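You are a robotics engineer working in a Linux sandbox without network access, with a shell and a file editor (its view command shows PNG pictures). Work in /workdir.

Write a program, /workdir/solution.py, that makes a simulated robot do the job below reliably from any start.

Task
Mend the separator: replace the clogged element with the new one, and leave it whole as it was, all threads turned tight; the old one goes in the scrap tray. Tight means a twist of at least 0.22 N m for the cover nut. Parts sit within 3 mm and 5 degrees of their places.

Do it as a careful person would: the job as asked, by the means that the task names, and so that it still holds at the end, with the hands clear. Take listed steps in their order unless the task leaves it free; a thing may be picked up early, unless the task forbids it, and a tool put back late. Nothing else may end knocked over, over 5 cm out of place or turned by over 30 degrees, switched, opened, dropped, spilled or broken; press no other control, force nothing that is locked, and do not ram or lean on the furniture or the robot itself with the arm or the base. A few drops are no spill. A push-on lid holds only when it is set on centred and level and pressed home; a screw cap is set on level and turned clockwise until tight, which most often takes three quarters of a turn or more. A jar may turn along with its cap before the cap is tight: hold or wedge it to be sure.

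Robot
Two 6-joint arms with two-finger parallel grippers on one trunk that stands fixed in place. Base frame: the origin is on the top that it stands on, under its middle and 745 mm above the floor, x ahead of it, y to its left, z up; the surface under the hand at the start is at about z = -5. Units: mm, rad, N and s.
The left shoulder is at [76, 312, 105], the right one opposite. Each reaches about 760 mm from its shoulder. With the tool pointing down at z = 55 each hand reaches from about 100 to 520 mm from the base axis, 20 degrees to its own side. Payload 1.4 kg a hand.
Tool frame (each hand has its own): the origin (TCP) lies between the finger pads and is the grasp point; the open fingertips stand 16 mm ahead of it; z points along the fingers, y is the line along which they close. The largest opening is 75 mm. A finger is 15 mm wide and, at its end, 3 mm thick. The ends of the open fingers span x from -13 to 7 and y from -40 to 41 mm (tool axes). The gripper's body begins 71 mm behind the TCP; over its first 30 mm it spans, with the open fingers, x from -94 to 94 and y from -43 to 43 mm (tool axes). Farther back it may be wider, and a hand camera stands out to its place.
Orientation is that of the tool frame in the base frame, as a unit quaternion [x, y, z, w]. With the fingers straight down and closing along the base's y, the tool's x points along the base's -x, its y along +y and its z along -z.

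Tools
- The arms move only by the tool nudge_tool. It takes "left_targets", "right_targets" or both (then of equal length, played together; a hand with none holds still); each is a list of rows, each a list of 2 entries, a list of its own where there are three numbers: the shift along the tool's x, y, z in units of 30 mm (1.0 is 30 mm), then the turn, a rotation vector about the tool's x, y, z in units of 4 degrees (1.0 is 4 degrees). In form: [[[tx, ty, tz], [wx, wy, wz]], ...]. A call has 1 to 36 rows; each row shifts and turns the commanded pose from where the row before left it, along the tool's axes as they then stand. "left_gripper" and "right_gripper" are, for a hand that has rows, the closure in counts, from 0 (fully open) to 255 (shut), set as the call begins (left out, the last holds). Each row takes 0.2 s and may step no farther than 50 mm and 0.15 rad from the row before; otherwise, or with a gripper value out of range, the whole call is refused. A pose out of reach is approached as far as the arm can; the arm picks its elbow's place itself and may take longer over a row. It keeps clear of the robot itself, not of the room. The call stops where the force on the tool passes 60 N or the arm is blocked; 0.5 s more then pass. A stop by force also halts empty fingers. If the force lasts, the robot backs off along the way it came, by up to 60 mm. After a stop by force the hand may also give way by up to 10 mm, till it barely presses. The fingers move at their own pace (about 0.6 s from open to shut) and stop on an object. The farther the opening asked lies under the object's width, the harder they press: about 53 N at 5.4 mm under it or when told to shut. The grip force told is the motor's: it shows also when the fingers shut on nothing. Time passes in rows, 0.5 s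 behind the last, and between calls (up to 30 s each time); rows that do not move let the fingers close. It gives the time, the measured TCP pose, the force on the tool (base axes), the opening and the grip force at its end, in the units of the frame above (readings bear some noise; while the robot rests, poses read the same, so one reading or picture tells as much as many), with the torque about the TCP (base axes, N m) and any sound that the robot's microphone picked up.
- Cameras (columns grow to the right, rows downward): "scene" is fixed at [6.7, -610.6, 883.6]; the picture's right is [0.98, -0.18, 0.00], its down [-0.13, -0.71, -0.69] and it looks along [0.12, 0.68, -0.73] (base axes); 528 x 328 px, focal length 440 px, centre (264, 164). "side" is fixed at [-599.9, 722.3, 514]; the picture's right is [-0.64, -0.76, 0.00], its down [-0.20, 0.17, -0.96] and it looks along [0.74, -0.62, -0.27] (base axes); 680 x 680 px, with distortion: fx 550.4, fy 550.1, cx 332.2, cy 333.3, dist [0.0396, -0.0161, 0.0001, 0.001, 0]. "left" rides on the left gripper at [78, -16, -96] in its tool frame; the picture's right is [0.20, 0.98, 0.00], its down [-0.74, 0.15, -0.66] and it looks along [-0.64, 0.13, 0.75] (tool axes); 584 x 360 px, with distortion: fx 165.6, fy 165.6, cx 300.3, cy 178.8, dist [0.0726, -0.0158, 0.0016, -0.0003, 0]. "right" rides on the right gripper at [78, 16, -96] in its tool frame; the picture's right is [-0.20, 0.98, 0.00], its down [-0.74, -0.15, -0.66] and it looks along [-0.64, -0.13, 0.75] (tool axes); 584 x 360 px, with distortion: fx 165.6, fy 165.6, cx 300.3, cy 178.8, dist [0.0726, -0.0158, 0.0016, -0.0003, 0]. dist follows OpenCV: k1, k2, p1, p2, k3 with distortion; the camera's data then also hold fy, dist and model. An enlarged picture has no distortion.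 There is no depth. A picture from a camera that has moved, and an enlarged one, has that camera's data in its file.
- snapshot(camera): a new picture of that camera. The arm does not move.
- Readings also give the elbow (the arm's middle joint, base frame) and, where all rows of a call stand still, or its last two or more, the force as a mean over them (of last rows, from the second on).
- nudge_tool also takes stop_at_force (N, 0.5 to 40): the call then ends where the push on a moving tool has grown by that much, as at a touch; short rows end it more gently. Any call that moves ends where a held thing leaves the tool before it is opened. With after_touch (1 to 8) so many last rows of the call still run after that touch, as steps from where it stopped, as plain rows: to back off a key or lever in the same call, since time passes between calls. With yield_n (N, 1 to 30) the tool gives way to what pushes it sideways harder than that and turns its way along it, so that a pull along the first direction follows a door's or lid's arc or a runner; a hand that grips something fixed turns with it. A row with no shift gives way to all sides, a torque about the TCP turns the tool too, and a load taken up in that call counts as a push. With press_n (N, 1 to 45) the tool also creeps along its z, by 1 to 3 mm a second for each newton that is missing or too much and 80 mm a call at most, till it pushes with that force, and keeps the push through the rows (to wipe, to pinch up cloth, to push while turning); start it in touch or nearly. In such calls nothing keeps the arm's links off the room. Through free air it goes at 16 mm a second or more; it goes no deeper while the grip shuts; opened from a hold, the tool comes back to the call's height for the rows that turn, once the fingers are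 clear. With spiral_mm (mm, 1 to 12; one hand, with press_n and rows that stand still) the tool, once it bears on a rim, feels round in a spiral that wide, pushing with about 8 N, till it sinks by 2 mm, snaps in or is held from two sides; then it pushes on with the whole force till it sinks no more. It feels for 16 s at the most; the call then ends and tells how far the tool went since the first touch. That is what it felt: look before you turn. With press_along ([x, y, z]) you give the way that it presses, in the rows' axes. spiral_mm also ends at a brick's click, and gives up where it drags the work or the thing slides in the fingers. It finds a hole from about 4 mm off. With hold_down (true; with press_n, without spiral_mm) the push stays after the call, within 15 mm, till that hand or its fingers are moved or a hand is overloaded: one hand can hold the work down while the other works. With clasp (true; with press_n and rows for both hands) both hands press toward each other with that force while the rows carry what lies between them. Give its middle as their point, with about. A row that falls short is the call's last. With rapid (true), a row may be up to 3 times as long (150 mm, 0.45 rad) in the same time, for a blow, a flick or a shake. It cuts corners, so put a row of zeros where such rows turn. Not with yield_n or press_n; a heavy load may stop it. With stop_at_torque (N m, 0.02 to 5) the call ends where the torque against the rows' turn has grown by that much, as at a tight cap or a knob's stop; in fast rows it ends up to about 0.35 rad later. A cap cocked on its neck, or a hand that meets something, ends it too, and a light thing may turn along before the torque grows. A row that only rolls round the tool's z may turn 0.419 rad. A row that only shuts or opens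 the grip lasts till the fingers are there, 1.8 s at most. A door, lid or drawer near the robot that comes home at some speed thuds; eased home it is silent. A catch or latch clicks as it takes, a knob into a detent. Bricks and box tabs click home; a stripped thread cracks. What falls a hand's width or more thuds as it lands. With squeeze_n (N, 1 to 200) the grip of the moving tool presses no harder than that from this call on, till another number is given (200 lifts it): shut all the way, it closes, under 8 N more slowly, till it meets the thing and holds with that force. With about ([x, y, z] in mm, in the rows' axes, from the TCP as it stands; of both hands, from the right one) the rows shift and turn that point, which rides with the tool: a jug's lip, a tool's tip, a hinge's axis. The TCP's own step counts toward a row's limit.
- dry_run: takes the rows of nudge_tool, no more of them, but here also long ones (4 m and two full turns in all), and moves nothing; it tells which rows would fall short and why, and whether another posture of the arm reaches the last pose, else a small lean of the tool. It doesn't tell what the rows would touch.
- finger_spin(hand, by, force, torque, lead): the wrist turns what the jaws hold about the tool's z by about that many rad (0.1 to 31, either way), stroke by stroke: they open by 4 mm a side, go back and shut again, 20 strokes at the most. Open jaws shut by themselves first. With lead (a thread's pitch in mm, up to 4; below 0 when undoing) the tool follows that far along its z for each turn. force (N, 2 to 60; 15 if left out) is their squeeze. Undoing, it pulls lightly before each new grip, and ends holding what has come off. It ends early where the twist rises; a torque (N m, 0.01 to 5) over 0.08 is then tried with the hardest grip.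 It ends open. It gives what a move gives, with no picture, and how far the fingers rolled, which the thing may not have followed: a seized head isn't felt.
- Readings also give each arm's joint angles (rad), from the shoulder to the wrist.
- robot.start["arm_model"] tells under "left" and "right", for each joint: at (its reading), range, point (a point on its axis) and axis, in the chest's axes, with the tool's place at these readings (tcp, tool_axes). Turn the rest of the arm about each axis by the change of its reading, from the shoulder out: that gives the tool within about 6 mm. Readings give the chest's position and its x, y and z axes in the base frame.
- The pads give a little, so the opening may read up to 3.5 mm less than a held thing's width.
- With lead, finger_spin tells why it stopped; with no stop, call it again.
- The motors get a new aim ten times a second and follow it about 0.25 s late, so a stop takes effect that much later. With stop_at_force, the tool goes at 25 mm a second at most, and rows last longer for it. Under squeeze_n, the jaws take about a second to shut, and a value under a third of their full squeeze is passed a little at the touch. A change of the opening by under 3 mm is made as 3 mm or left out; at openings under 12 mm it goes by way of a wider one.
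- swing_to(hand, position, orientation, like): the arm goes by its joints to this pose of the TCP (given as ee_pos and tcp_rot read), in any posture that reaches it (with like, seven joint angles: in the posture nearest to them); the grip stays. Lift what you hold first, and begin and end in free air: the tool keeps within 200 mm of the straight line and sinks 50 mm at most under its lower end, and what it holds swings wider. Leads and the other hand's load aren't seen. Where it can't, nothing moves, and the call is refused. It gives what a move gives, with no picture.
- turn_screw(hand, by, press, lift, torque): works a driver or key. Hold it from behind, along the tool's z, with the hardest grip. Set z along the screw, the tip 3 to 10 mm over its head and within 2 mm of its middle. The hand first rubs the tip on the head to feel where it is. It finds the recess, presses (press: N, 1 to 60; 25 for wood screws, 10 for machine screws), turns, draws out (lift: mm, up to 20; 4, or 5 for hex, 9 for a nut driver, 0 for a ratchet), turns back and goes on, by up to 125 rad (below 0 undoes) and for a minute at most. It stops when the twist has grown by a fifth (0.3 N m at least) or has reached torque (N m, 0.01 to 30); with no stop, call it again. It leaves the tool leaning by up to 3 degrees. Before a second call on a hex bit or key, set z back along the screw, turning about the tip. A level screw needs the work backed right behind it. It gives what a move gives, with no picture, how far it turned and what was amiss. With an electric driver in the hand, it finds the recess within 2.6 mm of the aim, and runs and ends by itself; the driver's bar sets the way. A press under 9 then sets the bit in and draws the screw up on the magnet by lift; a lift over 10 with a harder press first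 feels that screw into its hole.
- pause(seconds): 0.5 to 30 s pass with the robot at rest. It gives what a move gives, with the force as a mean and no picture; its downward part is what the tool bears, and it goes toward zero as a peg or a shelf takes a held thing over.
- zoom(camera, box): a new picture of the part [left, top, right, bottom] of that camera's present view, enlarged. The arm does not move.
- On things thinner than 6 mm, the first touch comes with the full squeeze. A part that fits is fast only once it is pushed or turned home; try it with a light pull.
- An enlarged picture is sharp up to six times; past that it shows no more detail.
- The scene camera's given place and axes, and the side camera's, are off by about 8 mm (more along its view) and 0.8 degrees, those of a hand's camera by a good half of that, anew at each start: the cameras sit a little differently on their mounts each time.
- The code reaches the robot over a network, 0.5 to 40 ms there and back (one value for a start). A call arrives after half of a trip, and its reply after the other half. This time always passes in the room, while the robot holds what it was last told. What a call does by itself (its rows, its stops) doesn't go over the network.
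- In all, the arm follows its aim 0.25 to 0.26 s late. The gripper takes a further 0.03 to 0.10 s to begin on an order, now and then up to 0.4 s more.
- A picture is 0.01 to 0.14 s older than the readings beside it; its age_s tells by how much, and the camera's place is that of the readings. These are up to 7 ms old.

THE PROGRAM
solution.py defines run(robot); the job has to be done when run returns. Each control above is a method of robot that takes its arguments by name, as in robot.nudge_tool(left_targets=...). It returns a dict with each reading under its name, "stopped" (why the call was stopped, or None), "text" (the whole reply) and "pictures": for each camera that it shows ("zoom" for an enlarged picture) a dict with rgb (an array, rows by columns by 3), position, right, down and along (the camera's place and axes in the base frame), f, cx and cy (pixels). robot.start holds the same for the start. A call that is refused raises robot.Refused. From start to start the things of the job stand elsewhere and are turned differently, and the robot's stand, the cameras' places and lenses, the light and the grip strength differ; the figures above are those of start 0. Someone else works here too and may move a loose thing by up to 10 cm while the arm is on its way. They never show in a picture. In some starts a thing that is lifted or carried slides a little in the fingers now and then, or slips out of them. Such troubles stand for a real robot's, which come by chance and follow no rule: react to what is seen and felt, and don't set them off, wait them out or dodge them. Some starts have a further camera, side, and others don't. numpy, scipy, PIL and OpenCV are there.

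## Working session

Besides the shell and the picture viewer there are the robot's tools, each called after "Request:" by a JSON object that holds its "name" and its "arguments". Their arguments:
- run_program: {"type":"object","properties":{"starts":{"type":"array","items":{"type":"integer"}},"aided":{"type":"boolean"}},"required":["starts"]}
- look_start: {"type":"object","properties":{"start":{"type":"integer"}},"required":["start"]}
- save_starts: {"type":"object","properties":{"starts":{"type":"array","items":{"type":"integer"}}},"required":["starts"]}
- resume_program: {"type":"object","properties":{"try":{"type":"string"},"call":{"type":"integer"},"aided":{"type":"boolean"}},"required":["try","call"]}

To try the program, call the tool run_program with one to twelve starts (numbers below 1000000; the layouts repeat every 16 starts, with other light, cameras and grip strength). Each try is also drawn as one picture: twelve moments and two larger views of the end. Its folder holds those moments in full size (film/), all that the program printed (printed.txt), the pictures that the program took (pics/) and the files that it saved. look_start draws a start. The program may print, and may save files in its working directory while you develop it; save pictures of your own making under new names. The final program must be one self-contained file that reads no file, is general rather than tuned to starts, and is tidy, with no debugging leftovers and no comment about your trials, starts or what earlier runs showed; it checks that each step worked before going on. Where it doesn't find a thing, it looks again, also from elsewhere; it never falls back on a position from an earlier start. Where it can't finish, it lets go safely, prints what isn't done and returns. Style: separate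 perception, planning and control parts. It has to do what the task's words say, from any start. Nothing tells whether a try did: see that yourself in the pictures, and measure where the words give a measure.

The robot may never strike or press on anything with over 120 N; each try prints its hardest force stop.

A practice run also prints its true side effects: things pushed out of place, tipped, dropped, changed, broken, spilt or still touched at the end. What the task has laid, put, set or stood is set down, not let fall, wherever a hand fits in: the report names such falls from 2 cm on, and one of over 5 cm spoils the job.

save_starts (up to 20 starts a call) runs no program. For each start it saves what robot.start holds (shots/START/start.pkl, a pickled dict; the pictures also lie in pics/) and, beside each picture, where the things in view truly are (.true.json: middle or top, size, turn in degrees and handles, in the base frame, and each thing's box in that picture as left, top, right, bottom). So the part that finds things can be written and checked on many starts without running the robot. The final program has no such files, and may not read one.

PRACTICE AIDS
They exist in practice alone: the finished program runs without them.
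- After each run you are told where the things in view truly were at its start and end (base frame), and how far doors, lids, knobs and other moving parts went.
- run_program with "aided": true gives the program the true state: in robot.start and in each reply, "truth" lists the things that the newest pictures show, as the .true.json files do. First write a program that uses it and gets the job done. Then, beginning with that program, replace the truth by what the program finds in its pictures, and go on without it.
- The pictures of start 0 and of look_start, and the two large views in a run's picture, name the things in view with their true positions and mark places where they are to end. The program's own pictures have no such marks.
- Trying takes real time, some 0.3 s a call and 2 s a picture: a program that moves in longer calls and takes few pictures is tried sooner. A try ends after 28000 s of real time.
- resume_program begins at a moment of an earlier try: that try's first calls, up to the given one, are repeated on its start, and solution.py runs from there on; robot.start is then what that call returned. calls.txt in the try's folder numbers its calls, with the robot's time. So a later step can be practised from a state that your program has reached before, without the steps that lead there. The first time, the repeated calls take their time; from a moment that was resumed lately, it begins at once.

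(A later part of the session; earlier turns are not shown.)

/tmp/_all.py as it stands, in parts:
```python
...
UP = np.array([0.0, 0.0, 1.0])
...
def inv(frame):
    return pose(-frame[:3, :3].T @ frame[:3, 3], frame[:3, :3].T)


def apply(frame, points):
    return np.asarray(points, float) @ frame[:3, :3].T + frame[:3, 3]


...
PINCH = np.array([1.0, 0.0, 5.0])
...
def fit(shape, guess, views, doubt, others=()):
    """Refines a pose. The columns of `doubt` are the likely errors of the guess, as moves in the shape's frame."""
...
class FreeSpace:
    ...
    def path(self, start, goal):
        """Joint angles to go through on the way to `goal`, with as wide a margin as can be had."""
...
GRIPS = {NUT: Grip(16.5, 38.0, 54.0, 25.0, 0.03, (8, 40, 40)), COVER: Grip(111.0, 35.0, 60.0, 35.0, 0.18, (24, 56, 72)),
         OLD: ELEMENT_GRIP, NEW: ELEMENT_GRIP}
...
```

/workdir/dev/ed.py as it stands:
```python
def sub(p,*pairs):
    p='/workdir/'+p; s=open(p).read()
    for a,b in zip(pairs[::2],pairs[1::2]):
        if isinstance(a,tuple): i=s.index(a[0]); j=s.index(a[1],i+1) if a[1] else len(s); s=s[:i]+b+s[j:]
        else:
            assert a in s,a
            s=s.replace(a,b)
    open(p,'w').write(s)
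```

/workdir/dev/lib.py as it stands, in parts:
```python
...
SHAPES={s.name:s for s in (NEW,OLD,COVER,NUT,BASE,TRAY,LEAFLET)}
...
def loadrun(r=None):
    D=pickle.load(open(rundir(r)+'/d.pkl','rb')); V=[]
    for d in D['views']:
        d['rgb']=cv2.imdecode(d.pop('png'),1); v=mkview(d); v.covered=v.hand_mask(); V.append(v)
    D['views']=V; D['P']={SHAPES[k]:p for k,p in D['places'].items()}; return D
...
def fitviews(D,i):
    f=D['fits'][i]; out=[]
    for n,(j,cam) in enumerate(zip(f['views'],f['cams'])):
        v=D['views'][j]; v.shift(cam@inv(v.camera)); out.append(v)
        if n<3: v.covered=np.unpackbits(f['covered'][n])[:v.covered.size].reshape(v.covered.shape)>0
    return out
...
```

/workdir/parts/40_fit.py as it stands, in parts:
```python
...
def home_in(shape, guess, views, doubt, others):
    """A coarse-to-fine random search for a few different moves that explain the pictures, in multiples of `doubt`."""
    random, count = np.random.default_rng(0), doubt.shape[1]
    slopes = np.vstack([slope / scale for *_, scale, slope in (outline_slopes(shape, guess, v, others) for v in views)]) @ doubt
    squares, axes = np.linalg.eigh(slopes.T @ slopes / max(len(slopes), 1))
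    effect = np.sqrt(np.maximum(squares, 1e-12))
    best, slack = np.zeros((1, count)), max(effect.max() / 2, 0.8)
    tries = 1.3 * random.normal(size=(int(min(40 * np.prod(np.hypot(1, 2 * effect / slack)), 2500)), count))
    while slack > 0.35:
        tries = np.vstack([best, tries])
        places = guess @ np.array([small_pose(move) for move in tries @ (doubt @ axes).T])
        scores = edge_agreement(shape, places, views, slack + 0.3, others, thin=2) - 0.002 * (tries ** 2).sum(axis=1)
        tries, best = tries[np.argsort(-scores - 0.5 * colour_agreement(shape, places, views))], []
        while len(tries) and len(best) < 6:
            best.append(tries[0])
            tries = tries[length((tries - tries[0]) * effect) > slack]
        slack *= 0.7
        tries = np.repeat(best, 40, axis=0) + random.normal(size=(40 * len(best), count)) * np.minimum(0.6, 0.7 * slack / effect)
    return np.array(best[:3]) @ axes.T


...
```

```bash
cd /workdir/dev && cat > _e.py <<'E'
from ed import sub
sub('parts/40_fit.py',"len(best) < 6","len(best) < 12","np.minimum(0.6, 0.7 * slack / effect)","np.minimum(0.9, 0.7 * slack / effect)","best[:3]","best[:4]")
E
python _e.py; python t35.py "new element"; python t35.py "filter cover";  python t35.py "cover nut" | tail -1; python t35.py "clogged element" | tail -1
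```

```text
100 54:-1.1,0.8 t-0/0(46) 56:0.8,0.4 t-5/4(56) 58:-0.4,0.4 t-4/4(55) 60:-0.2,1.1 t-5/3(56) 62:0.5,0.3 t-5/4(56) 64:-0.1,0.5 t-5/4(55)
102 56:0.3,1.7 t-2/0(55) 58:1.5,-0.5 t-0/1(62) 60:0.6,-0.1 t1/2(61) 62:0.9,0.3 t-0/1(61) 64:1.2,0.2 t0/1(59) 66:0.8,-0.3 t-0/1(60)
104 54:1.3,1.4 t-1/0(54) 56:0.8,-0.1 t0/1(59) 58:0.8,0.0 t1/2(62) 60:1.1,0.3 t1/2(59) 62:0.7,0.7 t1/2(59) 64:0.7,0.2 t0/1(61)
107 56:-0.7,1.4 t-1/0(58) 58:-0.9,0.0 t0/2(53) 60:-0.9,-0.2 t-5/4(53) 62:5.0,-3.5 t1/4(50) 64:-1.3,0.8 t-5/4(51) 66:4.7,-3.0 t2/4(54)
108 52:1.0,1.8 t0/1(60) 54:1.6,0.5 t2/0(49) 56:1.5,0.6 t1/0(50) 58:0.5,-0.0 t3/1(53) 60:1.0,0.2 t1/1(56) 62:0.5,0.8 t0/2(56)
111 56:1.2,0.0 t-1/0(59) 58:0.4,0.4 t1/1(60) 60:0.5,0.1 t1/2(60) 62:0.5,0.6 t1/2(63)
112 56:1.8,1.0 t2/1(57) 58:1.5,0.4 t-2/2(51) 60:0.7,0.2 t1/1(51) 62:-0.4,0.6 t-0/2(52)
115 56:-0.3,0.7 t1/0(55) 58:3.1,-0.9 t-0/1(49) 60:2.5,-1.4 t-0/0(53) 62:4.4,2.5 t-1/0(48)
[ 0.91 -0.13  0.26  0.37] [1.38 0.71 1.04 0.02]
100 41:-0.1,1.5 t0/0(53) 42:0.9,0.9 t-0/1(53) 69:1.5,0.9 t0/0(51) 71:-0.0,1.0 t-1/0(58) 73:-0.6,1.1 t-1/1(58) 75:0.2,0.1 t0/1(54) 77:0.7,0.6 t-1/1(58) 79:-2.0,0.9 t0/0(56) 81:0.2,0.1 t-1/1(60) 83:2.4,-0.8 t-0/0(55) 85:1.4,0.1 t0/0(54) 87:-0.0,-0.1 t0/1(58)
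102 43:0.2,0.7 t1/1(58) 44:0.7,-3.4 t-1/2(42) 71:0.5,-3.2 t0/1(48) 73:0.7,0.3 t0/0(50) 75:0.3,-0.4 t-2/2(53) 77:0.4,0.2 t-1/1(53) 79:-0.4,0.4 t-0/1(53) 81:1.7,-0.9 t-1/1(51) 83:0.9,-0.6 t-0/0(57) 85:1.7,-0.7 t-0/1(55)
104 41:1.0,0.9 t-0/0(45) 42:1.1,-1.8 t-2/3(43)
107 43:-0.4,1.5 t1/0(40) 44:2.9,-1.8 t-1/1(47) 71:0.8,-3.1 t0/0(56) 73:0.3,-0.2 t0/0(49) 75:1.8,-1.1 t-0/1(46) 77:0.9,-1.5 t-0/1(48) 79:1.1,-1.3 t-0/1(48) 81:1.1,-0.8 t-0/0(45) 83:1.0,-0.5 t-0/1(49)
108 39:1.5,-0.1 t2/1(60) 40:0.8,-3.0 t-1/2(59)
110 47:0.6,-0.3 t1/1(47) 48:1.2,0.4 t0/1(53)
111 43:1.9,1.1 t1/0(52) 44:3.2,1.1 t-0/0(49) 67:1.5,0.9 t0/1(51) 69:2.1,1.6 t0/0(52) 71:1.4,0.1 t0/0(45) 73:1.2,-1.3 t1/0(49) 75:2.2,-0.7 t-0/1(51) 77:1.3,0.3 t-1/2(47)
112 43:0.5,0.3 t1/0(56) 44:-1.3,-0.3 t-1/2(47)
114 43:-0.1,0.3 t0/1(52) 44:0.7,-0.1 t2/1(62)
115 43:2.1,-0.7 t1/1(56) 44:0.6,1.5 t-3/3(61) 67:0.5,1.6 t0/0(55)
[ 0.86 -0.42 -0.16  0.41] [0.95 1.16 1.23 0.03]
[-0.31 -0.08  0.5   0.31] [1.17 0.74 0.79 0.02]
[ 0.62 -0.14  0.59  0.42] [1.83 0.72 1.08 0.02]
```

```bash
cd /workdir/dev && cat > t36.py <<'E'
"""in-hand drift"""
from lib import *
from multiprocessing import Pool
def work(r):
    D=loadrun(os.path.basename(r)); out=[]; last=None
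    for i,f in enumerate(D['fits']):
        if isinstance(f['shape'],str) and SHAPES[f['shape']] in GRIPS and len(f['views'])==1 and f['doubt'][4,4]!=0:
            S=SHAPES[f['shape']]; V=fitviews(D,i); v=V[0]; s=fit(S,f['place'],V,f['doubt']*1.5); P=inv(v.tool)@s.place; v.edge_maps={}
            lean=np.arctan2(-P[0,2],-P[2,2]); c=apply(P,GRIPS[S].height*UP)-PINCH; fw=np.array([-np.cos(lean),0,np.sin(lean)])
            out.append(('\n    '+S.name[:5]+' ' if S is not last else '')+'(%.0f %.0f l%.0f w%.1f)'%(c@fw,c@P[:3,2],np.degrees(lean),v.opening)); last=S
    return r[-3:]+' '.join(out)
for s in Pool(2).imap(work,sorted(glob.glob('/workdir/runs/'+sys.argv[1]+'*'))): print(' '.join(l[:110] for l in s.split('\n    ')))
E
python t36.py 021
```

```text
100 cover (-1 -1 l39 w38.1) (-1 -4 l37 w37.9)  filte (0 -1 l56 w35.0) (1 -1 l57 w35.0)  clogg (-2 2 l33 w57.4) (-2 2 l33 w57.1)  new e (1 1 l34 w57.3) (8 -3 l40 w57.3) (0 1 l33 w57.3) (-0 1 l33 w57.3) (-0 1 l33 w57.3) (-0 1 l33 w57.3)  filte (-1 0 l56 w35.4) (-1 -0 l56 w35.0) (-0 -0 l57 w35.0) (-0 -0 l57 w35.0) (-0 -0 l57 w35.0) (-0 -0 l57 w35. cover (-1 1 l41 w38.1) (-0 1 l40 w38.1) (-0 1 l41 w38.1) (-1 1 l40 w38.1)
102 cover (0 -1 l31 w38.2) (-1 -0 l33 w38.2)  filte (-0 1 l49 w34.8) (0 1 l49 w34.8)  clogg (-1 0 l33 w56.2) (-1 0 l33 w56.2)  new e (0 2 l33 w56.8) (-0 2 l32 w56.8) (-0 2 l33 w56.8) (-0 2 l32 w56.8) (-0 2 l33 w56.8) (-0 2 l32 w56.8)  filte (-3 1 l57 w35.6) (-3 1 l57 w35.6) (-4 1 l56 w35.6) (-4 1 l56 w35.6) (-4 1 l56 w35.6) (-4 1 l56 w35.6) (- cover (-1 1 l40 w38.2) (-0 0 l40 w38.2) (-1 0 l40 w38.2) (-1 0 l41 w38.2)
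104 cover (-1 -1 l40 w37.7) (-1 -0 l41 w37.7)  filte (-0 1 l48 w33.8) (2 1 l49 w33.8)  clogg (-1 2 l33 w57.7) (-1 2 l32 w57.7)  new e (-0 1 l33 w57.5) (-0 1 l33 w57.5) (-0 1 l33 w57.5) (-0 1 l33 w57.5) (-0 1 l33 w57.5) (-0 1 l33 w57.5)
107 cover (3 -4 l48 w38.2) (-2 -1 l40 w38.2)  filte (-0 1 l57 w35.1) (-0 1 l56 w35.1)  clogg (-4 4 l38 w57.6) (-2 3 l41 w57.6)  new e (-1 1 l32 w57.1) (-0 1 l33 w57.1) (-0 1 l33 w57.1) (7 -2 l39 w57.1) (7 -2 l40 w57.1) (7 -2 l39 w57.1)  filte (1 1 l41 w34.9) (2 1 l41 w34.9) (2 1 l41 w34.9) (2 1 l41 w34.9) (2 1 l41 w34.9) (2 1 l41 w34.9) (1 1 l41 cover (1 -0 l32 w37.9) (2 -0 l32 w37.9) (2 -0 l32 w37.9) (2 -0 l33 w37.9)
108 cover (-3 -3 l41 w38.2) (-3 -2 l41 w38.2)  filte (-1 -1 l42 w34.6) (-1 -1 l42 w34.6)  clogg (-1 -1 l32 w57.6) (-1 -1 l32 w57.6)  new e (-1 2 l51 w57.2) (-0 2 l52 w57.2) (-0 2 l51 w57.2) (0 2 l52 w57.2) (0 2 l52 w57.2) (-0 2 l52 w57.2)
110 cover (1 -1 l40 w37.5) (-0 -1 l40 w37.5)  filte (-1 -5 l57 w35.1) (-1 -6 l57 w35.1)  clogg (-1 0 l42 w56.4) (4 -7 l45 w56.4)
111 cover (0 -1 l40 w37.7) (0 -5 l39 w37.7)  filte (3 1 l57 w34.8) (2 1 l57 w34.8)  clogg (1 0 l33 w56.2) (-1 -9 l30 w56.2)  new e (-1 0 l33 w56.6) (-1 1 l33 w56.6) (-1 0 l33 w56.6) (-1 1 l33 w56.6)  filte (-0 -3 l56 w34.4) (1 -2 l57 w34.4) (1 -2 l57 w34.4) (1 -2 l57 w34.4) (2 -2 l58 w34.4) (2 -2 l58 w34.4)  cover (1 -2 l25 w37.7) (1 -2 l25 w37.7) (1 -2 l25 w37.7) (0 -2 l24 w37.7)
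112 cover (-2 -4 l40 w37.6) (-2 -6 l39 w37.3)  filte (-1 0 l57 w33.7) (-1 0 l57 w33.7)  clogg (-4 2 l38 w56.4) (-2 0 l41 w56.4)  new e (-2 -1 l52 w57.4) (-2 -2 l49 w57.4) (-1 -2 l53 w57.4) (-1 -2 l52 w57.4)
114 cover (-2 -2 l40 w38.2) (-2 -2 l40 w38.2)  filte (0 1 l48 w35.1) (1 1 l48 w35.1)  clogg (1 2 l50 w57.3) (2 2 l50 w57.3)
115 cover (-1 -3 l41 w38.1) (-1 -3 l42 w38.1)  filte (0 -5 l49 w34.8) (-1 -9 l46 w33.7)  clogg (-2 -0 l33 w57.4) (-2 -0 l33 w57.4)  new e (-1 0 l51 w57.4) (0 -0 l50 w57.4) (0 -0 l50 w57.4) (0 -0 l50 w57.4)  filte (-3 3 l49 w33.7)
```

```bash
cd /workdir && wc -l parts/* && cat mk.sh
```

```text
  135 parts/10_geometry.py
  142 parts/20_robot.py
  158 parts/25_shapes.py
   90 parts/30_view.py
  158 parts/40_fit.py
  119 parts/45_calib.py
   38 parts/50_scene.py
  146 parts/60_plan.py
  127 parts/62_sites.py
  176 parts/70_arm.py
   61 parts/75_cell.py
  276 parts/80_job.py
 1626 total
cd /workdir; cat parts/*.py ${1:+dev/dbg.py dev/$1.py} > solution.py; python -m py_compile solution.py
```

```bash
cd /workdir && cat parts/10_geometry* parts/20_robot* parts/25_shapes*
```

```text
"""Replace the clogged element of the fuel separator.

One arm does the job. It first calibrates itself from its hand camera, finds
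the parts by fitting their outlines to pictures, and then takes the separator
apart and builds it up again, looking at the result of every step.

Units: mm, rad, N. Poses are 4 x 4 matrices in the base frame.
"""
import contextlib
import itertools
from dataclasses import dataclass, field, replace

import cv2
import numpy as np
from scipy.spatial import ConvexHull
from scipy.spatial.transform import Rotation


class Trouble(Exception):
    """A step did not work out."""


class Refusal(Trouble):
    """The robot would not begin a move."""


class Stopped(Trouble):
    """The robot ended a move early."""


# =============================================================================
# Geometry
# =============================================================================

UP = np.array([0.0, 0.0, 1.0])


def length(v):
    return np.linalg.norm(v, axis=-1)


def unit(v):
    v = np.asarray(v, float)
    return v / np.maximum(length(v), 1e-12)[..., None]


def wrap(angle, period=2 * np.pi):
    return (angle + period / 2) % period - period / 2


def bearing(v):
    return np.arctan2(v[1], v[0])


def around(angle):
    """Level unit vectors at the given bearings."""
    return np.stack([np.cos(angle), np.sin(angle), np.zeros_like(angle)], axis=-1)


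def rot(vector):
    return cv2.Rodrigues(np.asarray(vector, float))[0]


def rotvec(frame):
    return Rotation.from_matrix(frame[:3, :3]).as_rotvec()


def pose(position=(0, 0, 0), rotation=np.eye(3)):
    out = np.eye(4)
    out[:3, :3], out[:3, 3] = rotation, position
    return out


def small_pose(six):
    return pose(six[:3], rot(six[3:6]))


def six_of(frame):
    return np.r_[frame[:3, 3], rotvec(frame)]


def adjoint(frame):
    """Turns small moves in a frame's axes into the same moves in its parent's axes."""
    turn = frame[:3, :3]
    return np.block([[turn, np.cross(frame[:3, 3], turn.T).T], [np.zeros((3, 3)), turn]])


def inv(frame):
    return pose(-frame[:3, :3].T @ frame[:3, 3], frame[:3, :3].T)


def apply(frame, points):
    return np.asarray(points, float) @ frame[:3, :3].T + frame[:3, 3]


def raised(frame, height):
    return pose(height * UP) @ frame


def swivel(centre, angle):
    """A turn about the vertical through `centre`."""
    turn = rot(angle * UP)
    return pose(centre - turn @ centre, turn)


def blend(a, b, t):
    return pose(a[:3, 3] + t * (b[:3, 3] - a[:3, 3]), a[:3, :3] @ rot(t * rotvec(inv(a) @ b)))


def apart(a, b):
    """Distance and angle between two poses."""
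    step = inv(a) @ b
    return length(step[:3, 3]), np.arccos(np.clip((np.trace(step) - 2) / 2, -1, 1))


def steps_between(a, b, distance, angle):
    """Even steps from one pose to another, none longer than `distance` and `angle`."""
    count = 1 + int((np.array(apart(a, b)) / [distance, angle]).max())
    return [blend(a, b, (i + 1) / count) for i in range(count)]


def tilt_of(frame):
    return np.arccos(np.clip(frame[2, 2], -1, 1))


def prism(radius, low, high, centre=(0, 0, 0)):
    """Corners of an upright prism that encloses a cylinder."""
    ring = radius / np.cos(np.pi / 12) * around(np.arange(12) * np.pi / 6) + centre
    return np.vstack([ring + z * UP for z in np.linspace(low, high, 2 + int((high - low) // 35))])


def box(xs, ys, zs):
    return np.array(list(itertools.product(xs, ys, zs)), float)


# =============================================================================
# The robot's build
# =============================================================================

SIDE = {"left": 1.0, "right": -1.0}
FULL_OPENING = 75.0
PINCH = np.array([1.0, 0.0, 5.0])
TOOL_DOWN = np.diag([-1.0, 1.0, -1.0])

# An arm at zero joint angles: upper arm upright, forearm ahead, fingers down.
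JOINT_POINTS = np.array([[0, 0, 0], [20, 0, 0], [20, 0, 264], [265, 0, 324], [265, 0, 250], [265, 0, 250.0]])
JOINT_AXES = np.array([[0, 0, 1], [0, 1, 0], [0, 1, 0], [0, 1, 0], [-1, 0, 0], [0, 0, -1.0]])
JOINT_LOW = np.array([-2.58, -1.535, -1.535, -3.106, -1.535, -2.059])
JOINT_HIGH = np.array([2.58, 2.059, 1.483, -0.035, 1.535, 2.059])
HOME_TCP = pose([221.0, 0, 83.7], TOOL_DOWN)
WRIST = apply(inv(HOME_TCP), JOINT_POINTS[5])
LINK_MASSES = [(1, 1.4, [20, 0, 132]), (2, 1.0, [140, 0, 315]), (3, 0.45, [300, 0, 262]),
               (4, 0.4, [265, 0, 245]), (5, 0.7, [262, 0, 175])]
SAG_PER_NM = np.radians([0, 0.08, 0.13, 0.25, 1.05, 0])


def arm_base(hand):
    return np.array([60.0, 300.0 * SIDE[hand], 105.0])


def tool_pose(position, heading, lean):
    """Fingers down, then leaned by `lean` so that they point toward `heading`."""
    return pose(position, rot(heading * UP) @ rot([0, -lean, 0]) @ TOOL_DOWN)


def heading_of(tool):
    return bearing(tool[:3, 1]) - np.pi / 2


class Chain:
    """The six links of an arm whose shoulder has the pose `base`."""

    def __init__(self, base):
        self.base = base

    def frames(self, q):
        frame, frames = self.base, []
        for point, axis, angle in zip(JOINT_POINTS, JOINT_AXES, q):
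            turn = rot(axis * angle)
            frame = frame @ pose(point - turn @ point, turn)
            frames.append(frame)
        return frames

    def forward(self, q):
        return self.frames(q)[-1] @ HOME_TCP

    def inverse(self, tool):
        """Joint angles for a tool pose (elbow up), or None if it is too far away."""
        tool = inv(self.base) @ tool
        wrist = apply(tool, WRIST)
        yaw = bearing(wrist)
        axes = rot(-yaw * UP) @ tool[:3, :3]
        bend = np.arcsin(np.clip(-axes[1, 2], -1, 1))
        pitch = np.arctan2(-axes[0, 2], -axes[2, 2])
        rest = rot([bend, 0, 0]) @ rot([0, -pitch, 0]) @ axes
        roll = np.arctan2(rest[0, 1], rest[1, 1])
        offset, upper, fore, drop = length(np.diff(JOINT_POINTS[:5], axis=0))
        out = length(wrist[:2]) + drop * np.sin(pitch) - offset
        high = wrist[2] + drop * np.cos(pitch)
        cosine = (out ** 2 + high ** 2 - upper ** 2 - fore ** 2) / (2 * upper * fore)
        if abs(cosine) > 1:
            return None
        knee = np.arccos(cosine)
        shoulder = np.arctan2(out, high) - np.arctan2(fore * np.sin(knee), upper + fore * cosine)
        elbow = knee - np.arctan2(*(JOINT_POINTS[3] - JOINT_POINTS[2])[::2])
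        return np.array([yaw, shoulder, elbow, pitch - shoulder - elbow, bend, roll])

    def torques(self, q, masses):
        """What gravity does to the joints (N m) through masses given as link, kg and centre."""
        frames = self.frames(q)
        pivots = np.array([apply(f, p) for f, p in zip(frames, JOINT_POINTS)])
        axes = np.array([f[:3, :3] @ a for f, a in zip(frames, JOINT_AXES)])
        torques = np.zeros(6)
        for link, mass, centre in masses:
            lever = apply(frames[link], centre) - pivots
            moment = lever[:, 0] * axes[:, 1] - lever[:, 1] * axes[:, 0]
            torques[:link + 1] += 0.00981 * mass * moment[:link + 1]
        return torques

    def sag(self, q):
        """How far the joints bend under the arm's weight, unseen by the motors."""
        return SAG_PER_NM * self.torques(q, LINK_MASSES)


def read_pose(reply, hand):
    return pose(reply[hand + "_ee_pos"], Rotation.from_quat(reply[hand + "_tcp_rot"]).as_matrix())


def camera_pose(picture):
    axes = np.column_stack([picture["right"], picture["down"], picture["along"]])
    return pose(picture["position"], Rotation.from_matrix(axes).as_matrix())


class Kinematics:
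    """Links what the motors read to where the hand and its camera truly are, in a frame that is level."""

    def __init__(self, hand, start):
        self.hand = hand
        self.read = Chain(pose(arm_base(hand)))
        self.given_mount = inv(read_pose(start, hand)) @ camera_pose(start["pictures"][hand])
        self.set_errors(np.zeros(14))

    def set_errors(self, errors):
        """Takes six joint offsets, the six errors of the camera's mount and the two tilts of the stand."""
        self.errors, self.offsets = errors, errors[:6]
        self.mount = self.given_mount @ small_pose(errors[6:12])
        self.true = Chain(pose(arm_base(self.hand), rot([*errors[12:], 0])))

    def true_angles(self, motors):
        return motors + self.offsets + self.read.sag(motors)

    def motor_angles(self, q):
        return q - self.offsets - self.read.sag(q - self.offsets)

    def true_pose(self, reading):
        return self.true.forward(self.true_angles(self.read.inverse(reading)))

    def anchor(self, reading, camera):
        """Sets the joint offsets from one known pose of the camera; this holds near that posture."""
        change = self.true.inverse(camera @ inv(self.mount)) - self.true_angles(self.read.inverse(reading))
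        self.set_errors(self.errors + np.r_[change, np.zeros(8)])

    def reading_at(self, picture):
        return camera_pose(picture) @ inv(self.given_mount)


def hand_hulls(opening):
    """Corner points of the gripper's convex pieces, in the tool frame."""
    hulls = [box((-92, 6), (-45, 45), (-52, -82)), box((-75, -13), (-31, 31), (-82, -150))]
    finger = np.array([[7.5, 0, 16], [7.5, 3.5, 16], [-5, 0, 16], [-5, 3.5, 16], [8, 0, -53], [8, 23, -53],
                       [-56, 0, -53], [-56, 23, -53]])
    carriage = box((-95, 8), (-1, 25), (-40, -62))
    for side in (1, -1):
        hulls += [(piece + [0, opening / 2, 0]) * [1, side, 1] for piece in (finger, carriage)]
    return hulls


# =============================================================================
# The things of the job. Each has its own frame: origin under its middle, z up.
# =============================================================================

# Heights above the table
TRAY_FLOOR, SEAT, ELEMENT_TOP, NUT_SEAT, THREAD_START, STUD_TIP = 4.0, 43.0, 125.0, 155.0, 164.0, 170.0
PITCH = 1.5


def crease(points, tangents, first, second, outline_only=False):
    """Edge samples: place, direction and the normals of the two faces that meet there."""
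    columns = np.broadcast_arrays(points, unit(tangents), unit(first), unit(second))
    return np.column_stack([*columns, np.full(len(points), outline_only)])


def rim(radius, z, facing, count=48, side=1, centre=(0, 0, 0)):
    """A circle where a level face (looking up: +1, down: -1) meets a wall (outer: +1, inner: -1)."""
    out = around((np.arange(count) + 0.5) * 2 * np.pi / count)
    return crease(radius * out + z * UP + centre, np.cross(UP, out), side * out if side else facing * UP,
                  facing * UP if facing else side * out)


def border(corners, count, normal=UP):
    """The sides of a flat polygon."""
    shares = np.linspace(0.1, 0.9, count)[:, None]
    corners = np.asarray(corners, float)
    return np.vstack([crease(a + shares * (b - a), b - a, normal, normal)
                      for a, b in zip(corners, np.roll(corners, 1, axis=0))])


def rectangle(x, y, z):
    return np.array([[x, y, z], [-x, y, z], [-x, -y, z], [x, -y, z]], float)


def wall(radius, low, high, count):
    """Samples of a turned surface: radius, height, and the normal's outward and upward parts."""
    return np.array([[radius, z, 1.0, 0.0] for z in np.linspace(low, high, count)])


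@dataclass(eq=False)
class Shape:
    name: str
    edges: np.ndarray
    hulls: list
    turned: np.ndarray = field(default_factory=lambda: np.zeros((0, 4)))
    cores: tuple = ()           # opaque cylinders (radius, low, high), which hide what lies behind them
    colour: str = ""            # what the spots look like
    spots: tuple = ()
    blanks: tuple = ()          # places that lack the colour
    skin: float = 0.0           # spots on the axis are seen on a wall of this radius
    symmetry: float = 0.0       # the turn about z after which it looks the same; 0 if it is round
    radius: float = 0.0
    height: float = 0.0

    def outline(self, eyes, thin=1):
        """Points, directions and visibility of the outline, for each eye (in the shape's frame)."""
        edges, (r, z, outward, upward) = self.edges[::thin], self.turned[::thin].T
        sight = unit(eyes[:, None] - edges[:, :3])
        first, second = (sight * edges[:, 6:9]).sum(axis=2) > 0, (sight * edges[:, 9:12]).sum(axis=2) > 0
        seen = [np.where(edges[:, 12] > 0, first ^ second, first | second)]
        points, tangents = [np.broadcast_to(edges[:, :3], sight.shape)], [np.broadcast_to(edges[:, 3:6], sight.shape)]
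        cosine = (outward * r - upward * (eyes[:, 2:] - z)) / (outward * length(eyes[:, :2])[:, None] + 1e-9)
        for side in (1, -1):
            out = around(bearing(eyes.T)[:, None] + side * np.arccos(np.clip(cosine, -1, 1)))
            points.append(r[:, None] * out + z[:, None] * UP)
            tangents.append(outward[:, None] * UP - upward[:, None] * out)
            seen.append(np.abs(cosine) < 0.95)
        points, tangents, seen = (np.concatenate(pieces, axis=1) for pieces in (points, tangents, seen))
        return points, tangents, seen & ~self.hides(eyes[:, None], points, -0.8)

    def hides(self, eye, points, grown):
        """Whether the sight lines from the eye to the points cross a core."""
        way = eye - points
        a, b = (way[..., :2] ** 2).sum(axis=-1) + 1e-9, (way[..., :2] * points[..., :2]).sum(axis=-1)
        hidden = np.zeros(a.shape, bool)
        for radius, low, high in self.cores:
            square = b ** 2 - a * ((points[..., :2] ** 2).sum(axis=-1) - (radius + grown) ** 2)
            root = np.sqrt(np.maximum(square, 0))
            levels = [(z - points[..., 2]) / (way[..., 2] + 1e-9) for z in (low - grown, high + grown)]
            enters = np.maximum(np.maximum((-b - root) / a, np.minimum(*levels)), 0)
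            hidden |= enters < np.minimum(np.minimum((-b + root) / a, np.maximum(*levels)), 1)
        return hidden


def joined(lower, upper, place):
    """One shape made of two on the same axis; `place` is the upper one's pose in the frame of the lower."""
    edges, height = upper.edges.copy(), place[2, 3]
    edges[:, :12] = (edges[:, :12].reshape(-1, 3) @ place[:3, :3].T).reshape(-1, 12)
    edges[:, 2] += height
    return replace(lower, edges=np.vstack([lower.edges, edges]),
                   turned=np.vstack([lower.turned, upper.turned + [0, height, 0, 0]]),
                   cores=lower.cores + tuple((radius, low + height, high + height) for radius, low, high in upper.cores))


def element_shape(name, colour):
    edges = [rim(29.0, 81.1, 1), rim(7.7, 82.0, 1, 24, side=0), rim(29.0, 0.9, -1), rim(7.7, 0.0, -1, 24, side=0),
             rim(28.4, 77.2, 0), rim(28.2, 6.2, 0)]
    return Shape(name, np.vstack(edges), [prism(29, 0, 82)], wall(28.6, 8, 74, 14), cores=((29, 0, 4), (26, 0, 82), (29, 78, 82)),
                 colour=colour, spots=tuple(np.outer([8.5, 25, 42, 59, 75], UP)), blanks=(3 * UP, 78.7 * UP), skin=28.0,
                 radius=29.0, height=82.0)


def cover_shape():
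    bend = np.radians(np.linspace(8, 68, 8))
    turned = [wall(17.9, 100, 110, 6), wall(5.9, 99, 110, 5)]
    for radius, rounding, shoulder in ((42.0, 23.5, 76.5), (39.1, 16.5, 74.0)):
        dome = [radius - rounding * (1 - np.cos(bend)), shoulder + 20 * np.sin(bend), np.cos(bend), np.sin(bend)]
        turned += [np.column_stack(dome), wall(radius, 6, 74, 13)]
    edges = [rim(39.1, 0.0, -1, side=-1), rim(42.0, 0.0, -1), rim(17.9, 112.0, 1, 32)]
    return Shape("filter cover", np.vstack(edges), [prism(42, 0, 94), prism(18, 94, 112)], np.vstack(turned),
                 radius=42.0, height=112.0)


def nut_shape():
    low, high, edges = 8.2, 23.6, [rim(12.9, 0.0, -1, 36)]
    for lobe in np.arange(6) * np.pi / 3:
        out = around(lobe + np.radians([-10, -3.5, 3.5, 10]))
        inward = around(lobe + np.radians(30 + np.array([-42, -14, 14, 42])))
        scallop = 22.4 * around(lobe + np.pi / 6) - 5.9 * inward
        for (z, facing), (points, normal) in itertools.product(((low, -1), (high, 1)), ((19.7 * out, out), (scallop, inward))):
            edges.append(crease(points + z * UP, np.cross(UP, normal), normal, facing * UP))
        for angle, before, after in np.radians([(-15, -30, -11.5), (-7.5, -11.5, -4), (0, -4, 4), (7.5, 4, 11.5), (15, 11.5, 30)]):
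            points = 19.8 * around(lobe + angle) + np.linspace(low + 2, high - 2, 4)[:, None] * UP
            edges.append(crease(points, UP, around(lobe + before), around(lobe + after), outline_only=True))
    return Shape("cover nut", np.vstack(edges), [prism(12.9, 0, low), prism(20, low, high)], wall(12.9, 1, 6.5, 6),
                 cores=((12.9, 0, low), (17.3, low, high)), colour="dark", spots=((0, 0, 13), (0, 0, 19)),
                 skin=17.0, symmetry=np.pi / 3, radius=20.0, height=24.0)


def base_shape():
    bolts = rectangle(62, 52, 13)
    edges = [border(rectangle(75.2, 65.2, 5.7), 12), rim(49.8, 50.0, 1, 64, side=0), rim(44.5, 50.0, 1, 48, side=0)]
    edges += [rim(5.4, 0.0, 1, 18, side=0, centre=bolt) for bolt in bolts] + [rim(3.8, 170.0, 1, 12, side=0)]
    hulls = [box((-76, 76), (-66, 66), (0, 13)), prism(54, 0, 50), box((-92, 92), (-12, 12), (0, 40)), prism(8, 0, 170)]
    return Shape("separator", np.vstack(edges), hulls, np.vstack([wall(7.0, 56, 124, 10), wall(4.8, 133, 166, 12)]),
                 cores=((50, 0, 50),), colour="yellow",
                 spots=(*bolts, (80, 0, 24), (-80, 0, 24)), symmetry=np.pi, radius=50.0, height=170.0)


def tray_shape():
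    hulls = [box((-90, 90), (-70, 70), (0, TRAY_FLOOR))]
    for side in (1, -1):
        hulls += [box((86 * side, 90 * side), (-70, 70), (0, 35)), box((-90, 90), (66 * side, 70 * side), (0, 35))]
    return Shape("scrap tray", border(rectangle(90, 70, 35), 14), hulls, colour="red",
                 spots=(*rectangle(72, 52, 32), (0, 0, 32)), symmetry=np.pi, radius=70.0, height=35.0)


def leaflet_shape():
    face = np.array([[-210, -96, 1], [210, -96, 1], [210, 45, 264], [-210, 45, 264.0]])
    hull = np.vstack([face + [0, -3, 2], face + [0, 8, 2], rectangle(210, 97, 0)])
    return Shape("leaflet", border(face, 14, np.array([0, -0.88, 0.47])), [hull], colour="pale",
                 spots=tuple(0.9 * face + 0.1 * face.mean(axis=0)), symmetry=2 * np.pi, radius=210.0, height=265.0)


NEW, OLD = element_shape("new element", "yellow"), element_shape("clogged element", "dark")
COVER, NUT, BASE, TRAY, LEAFLET = cover_shape(), nut_shape(), base_shape(), tray_shape(), leaflet_shape()
```

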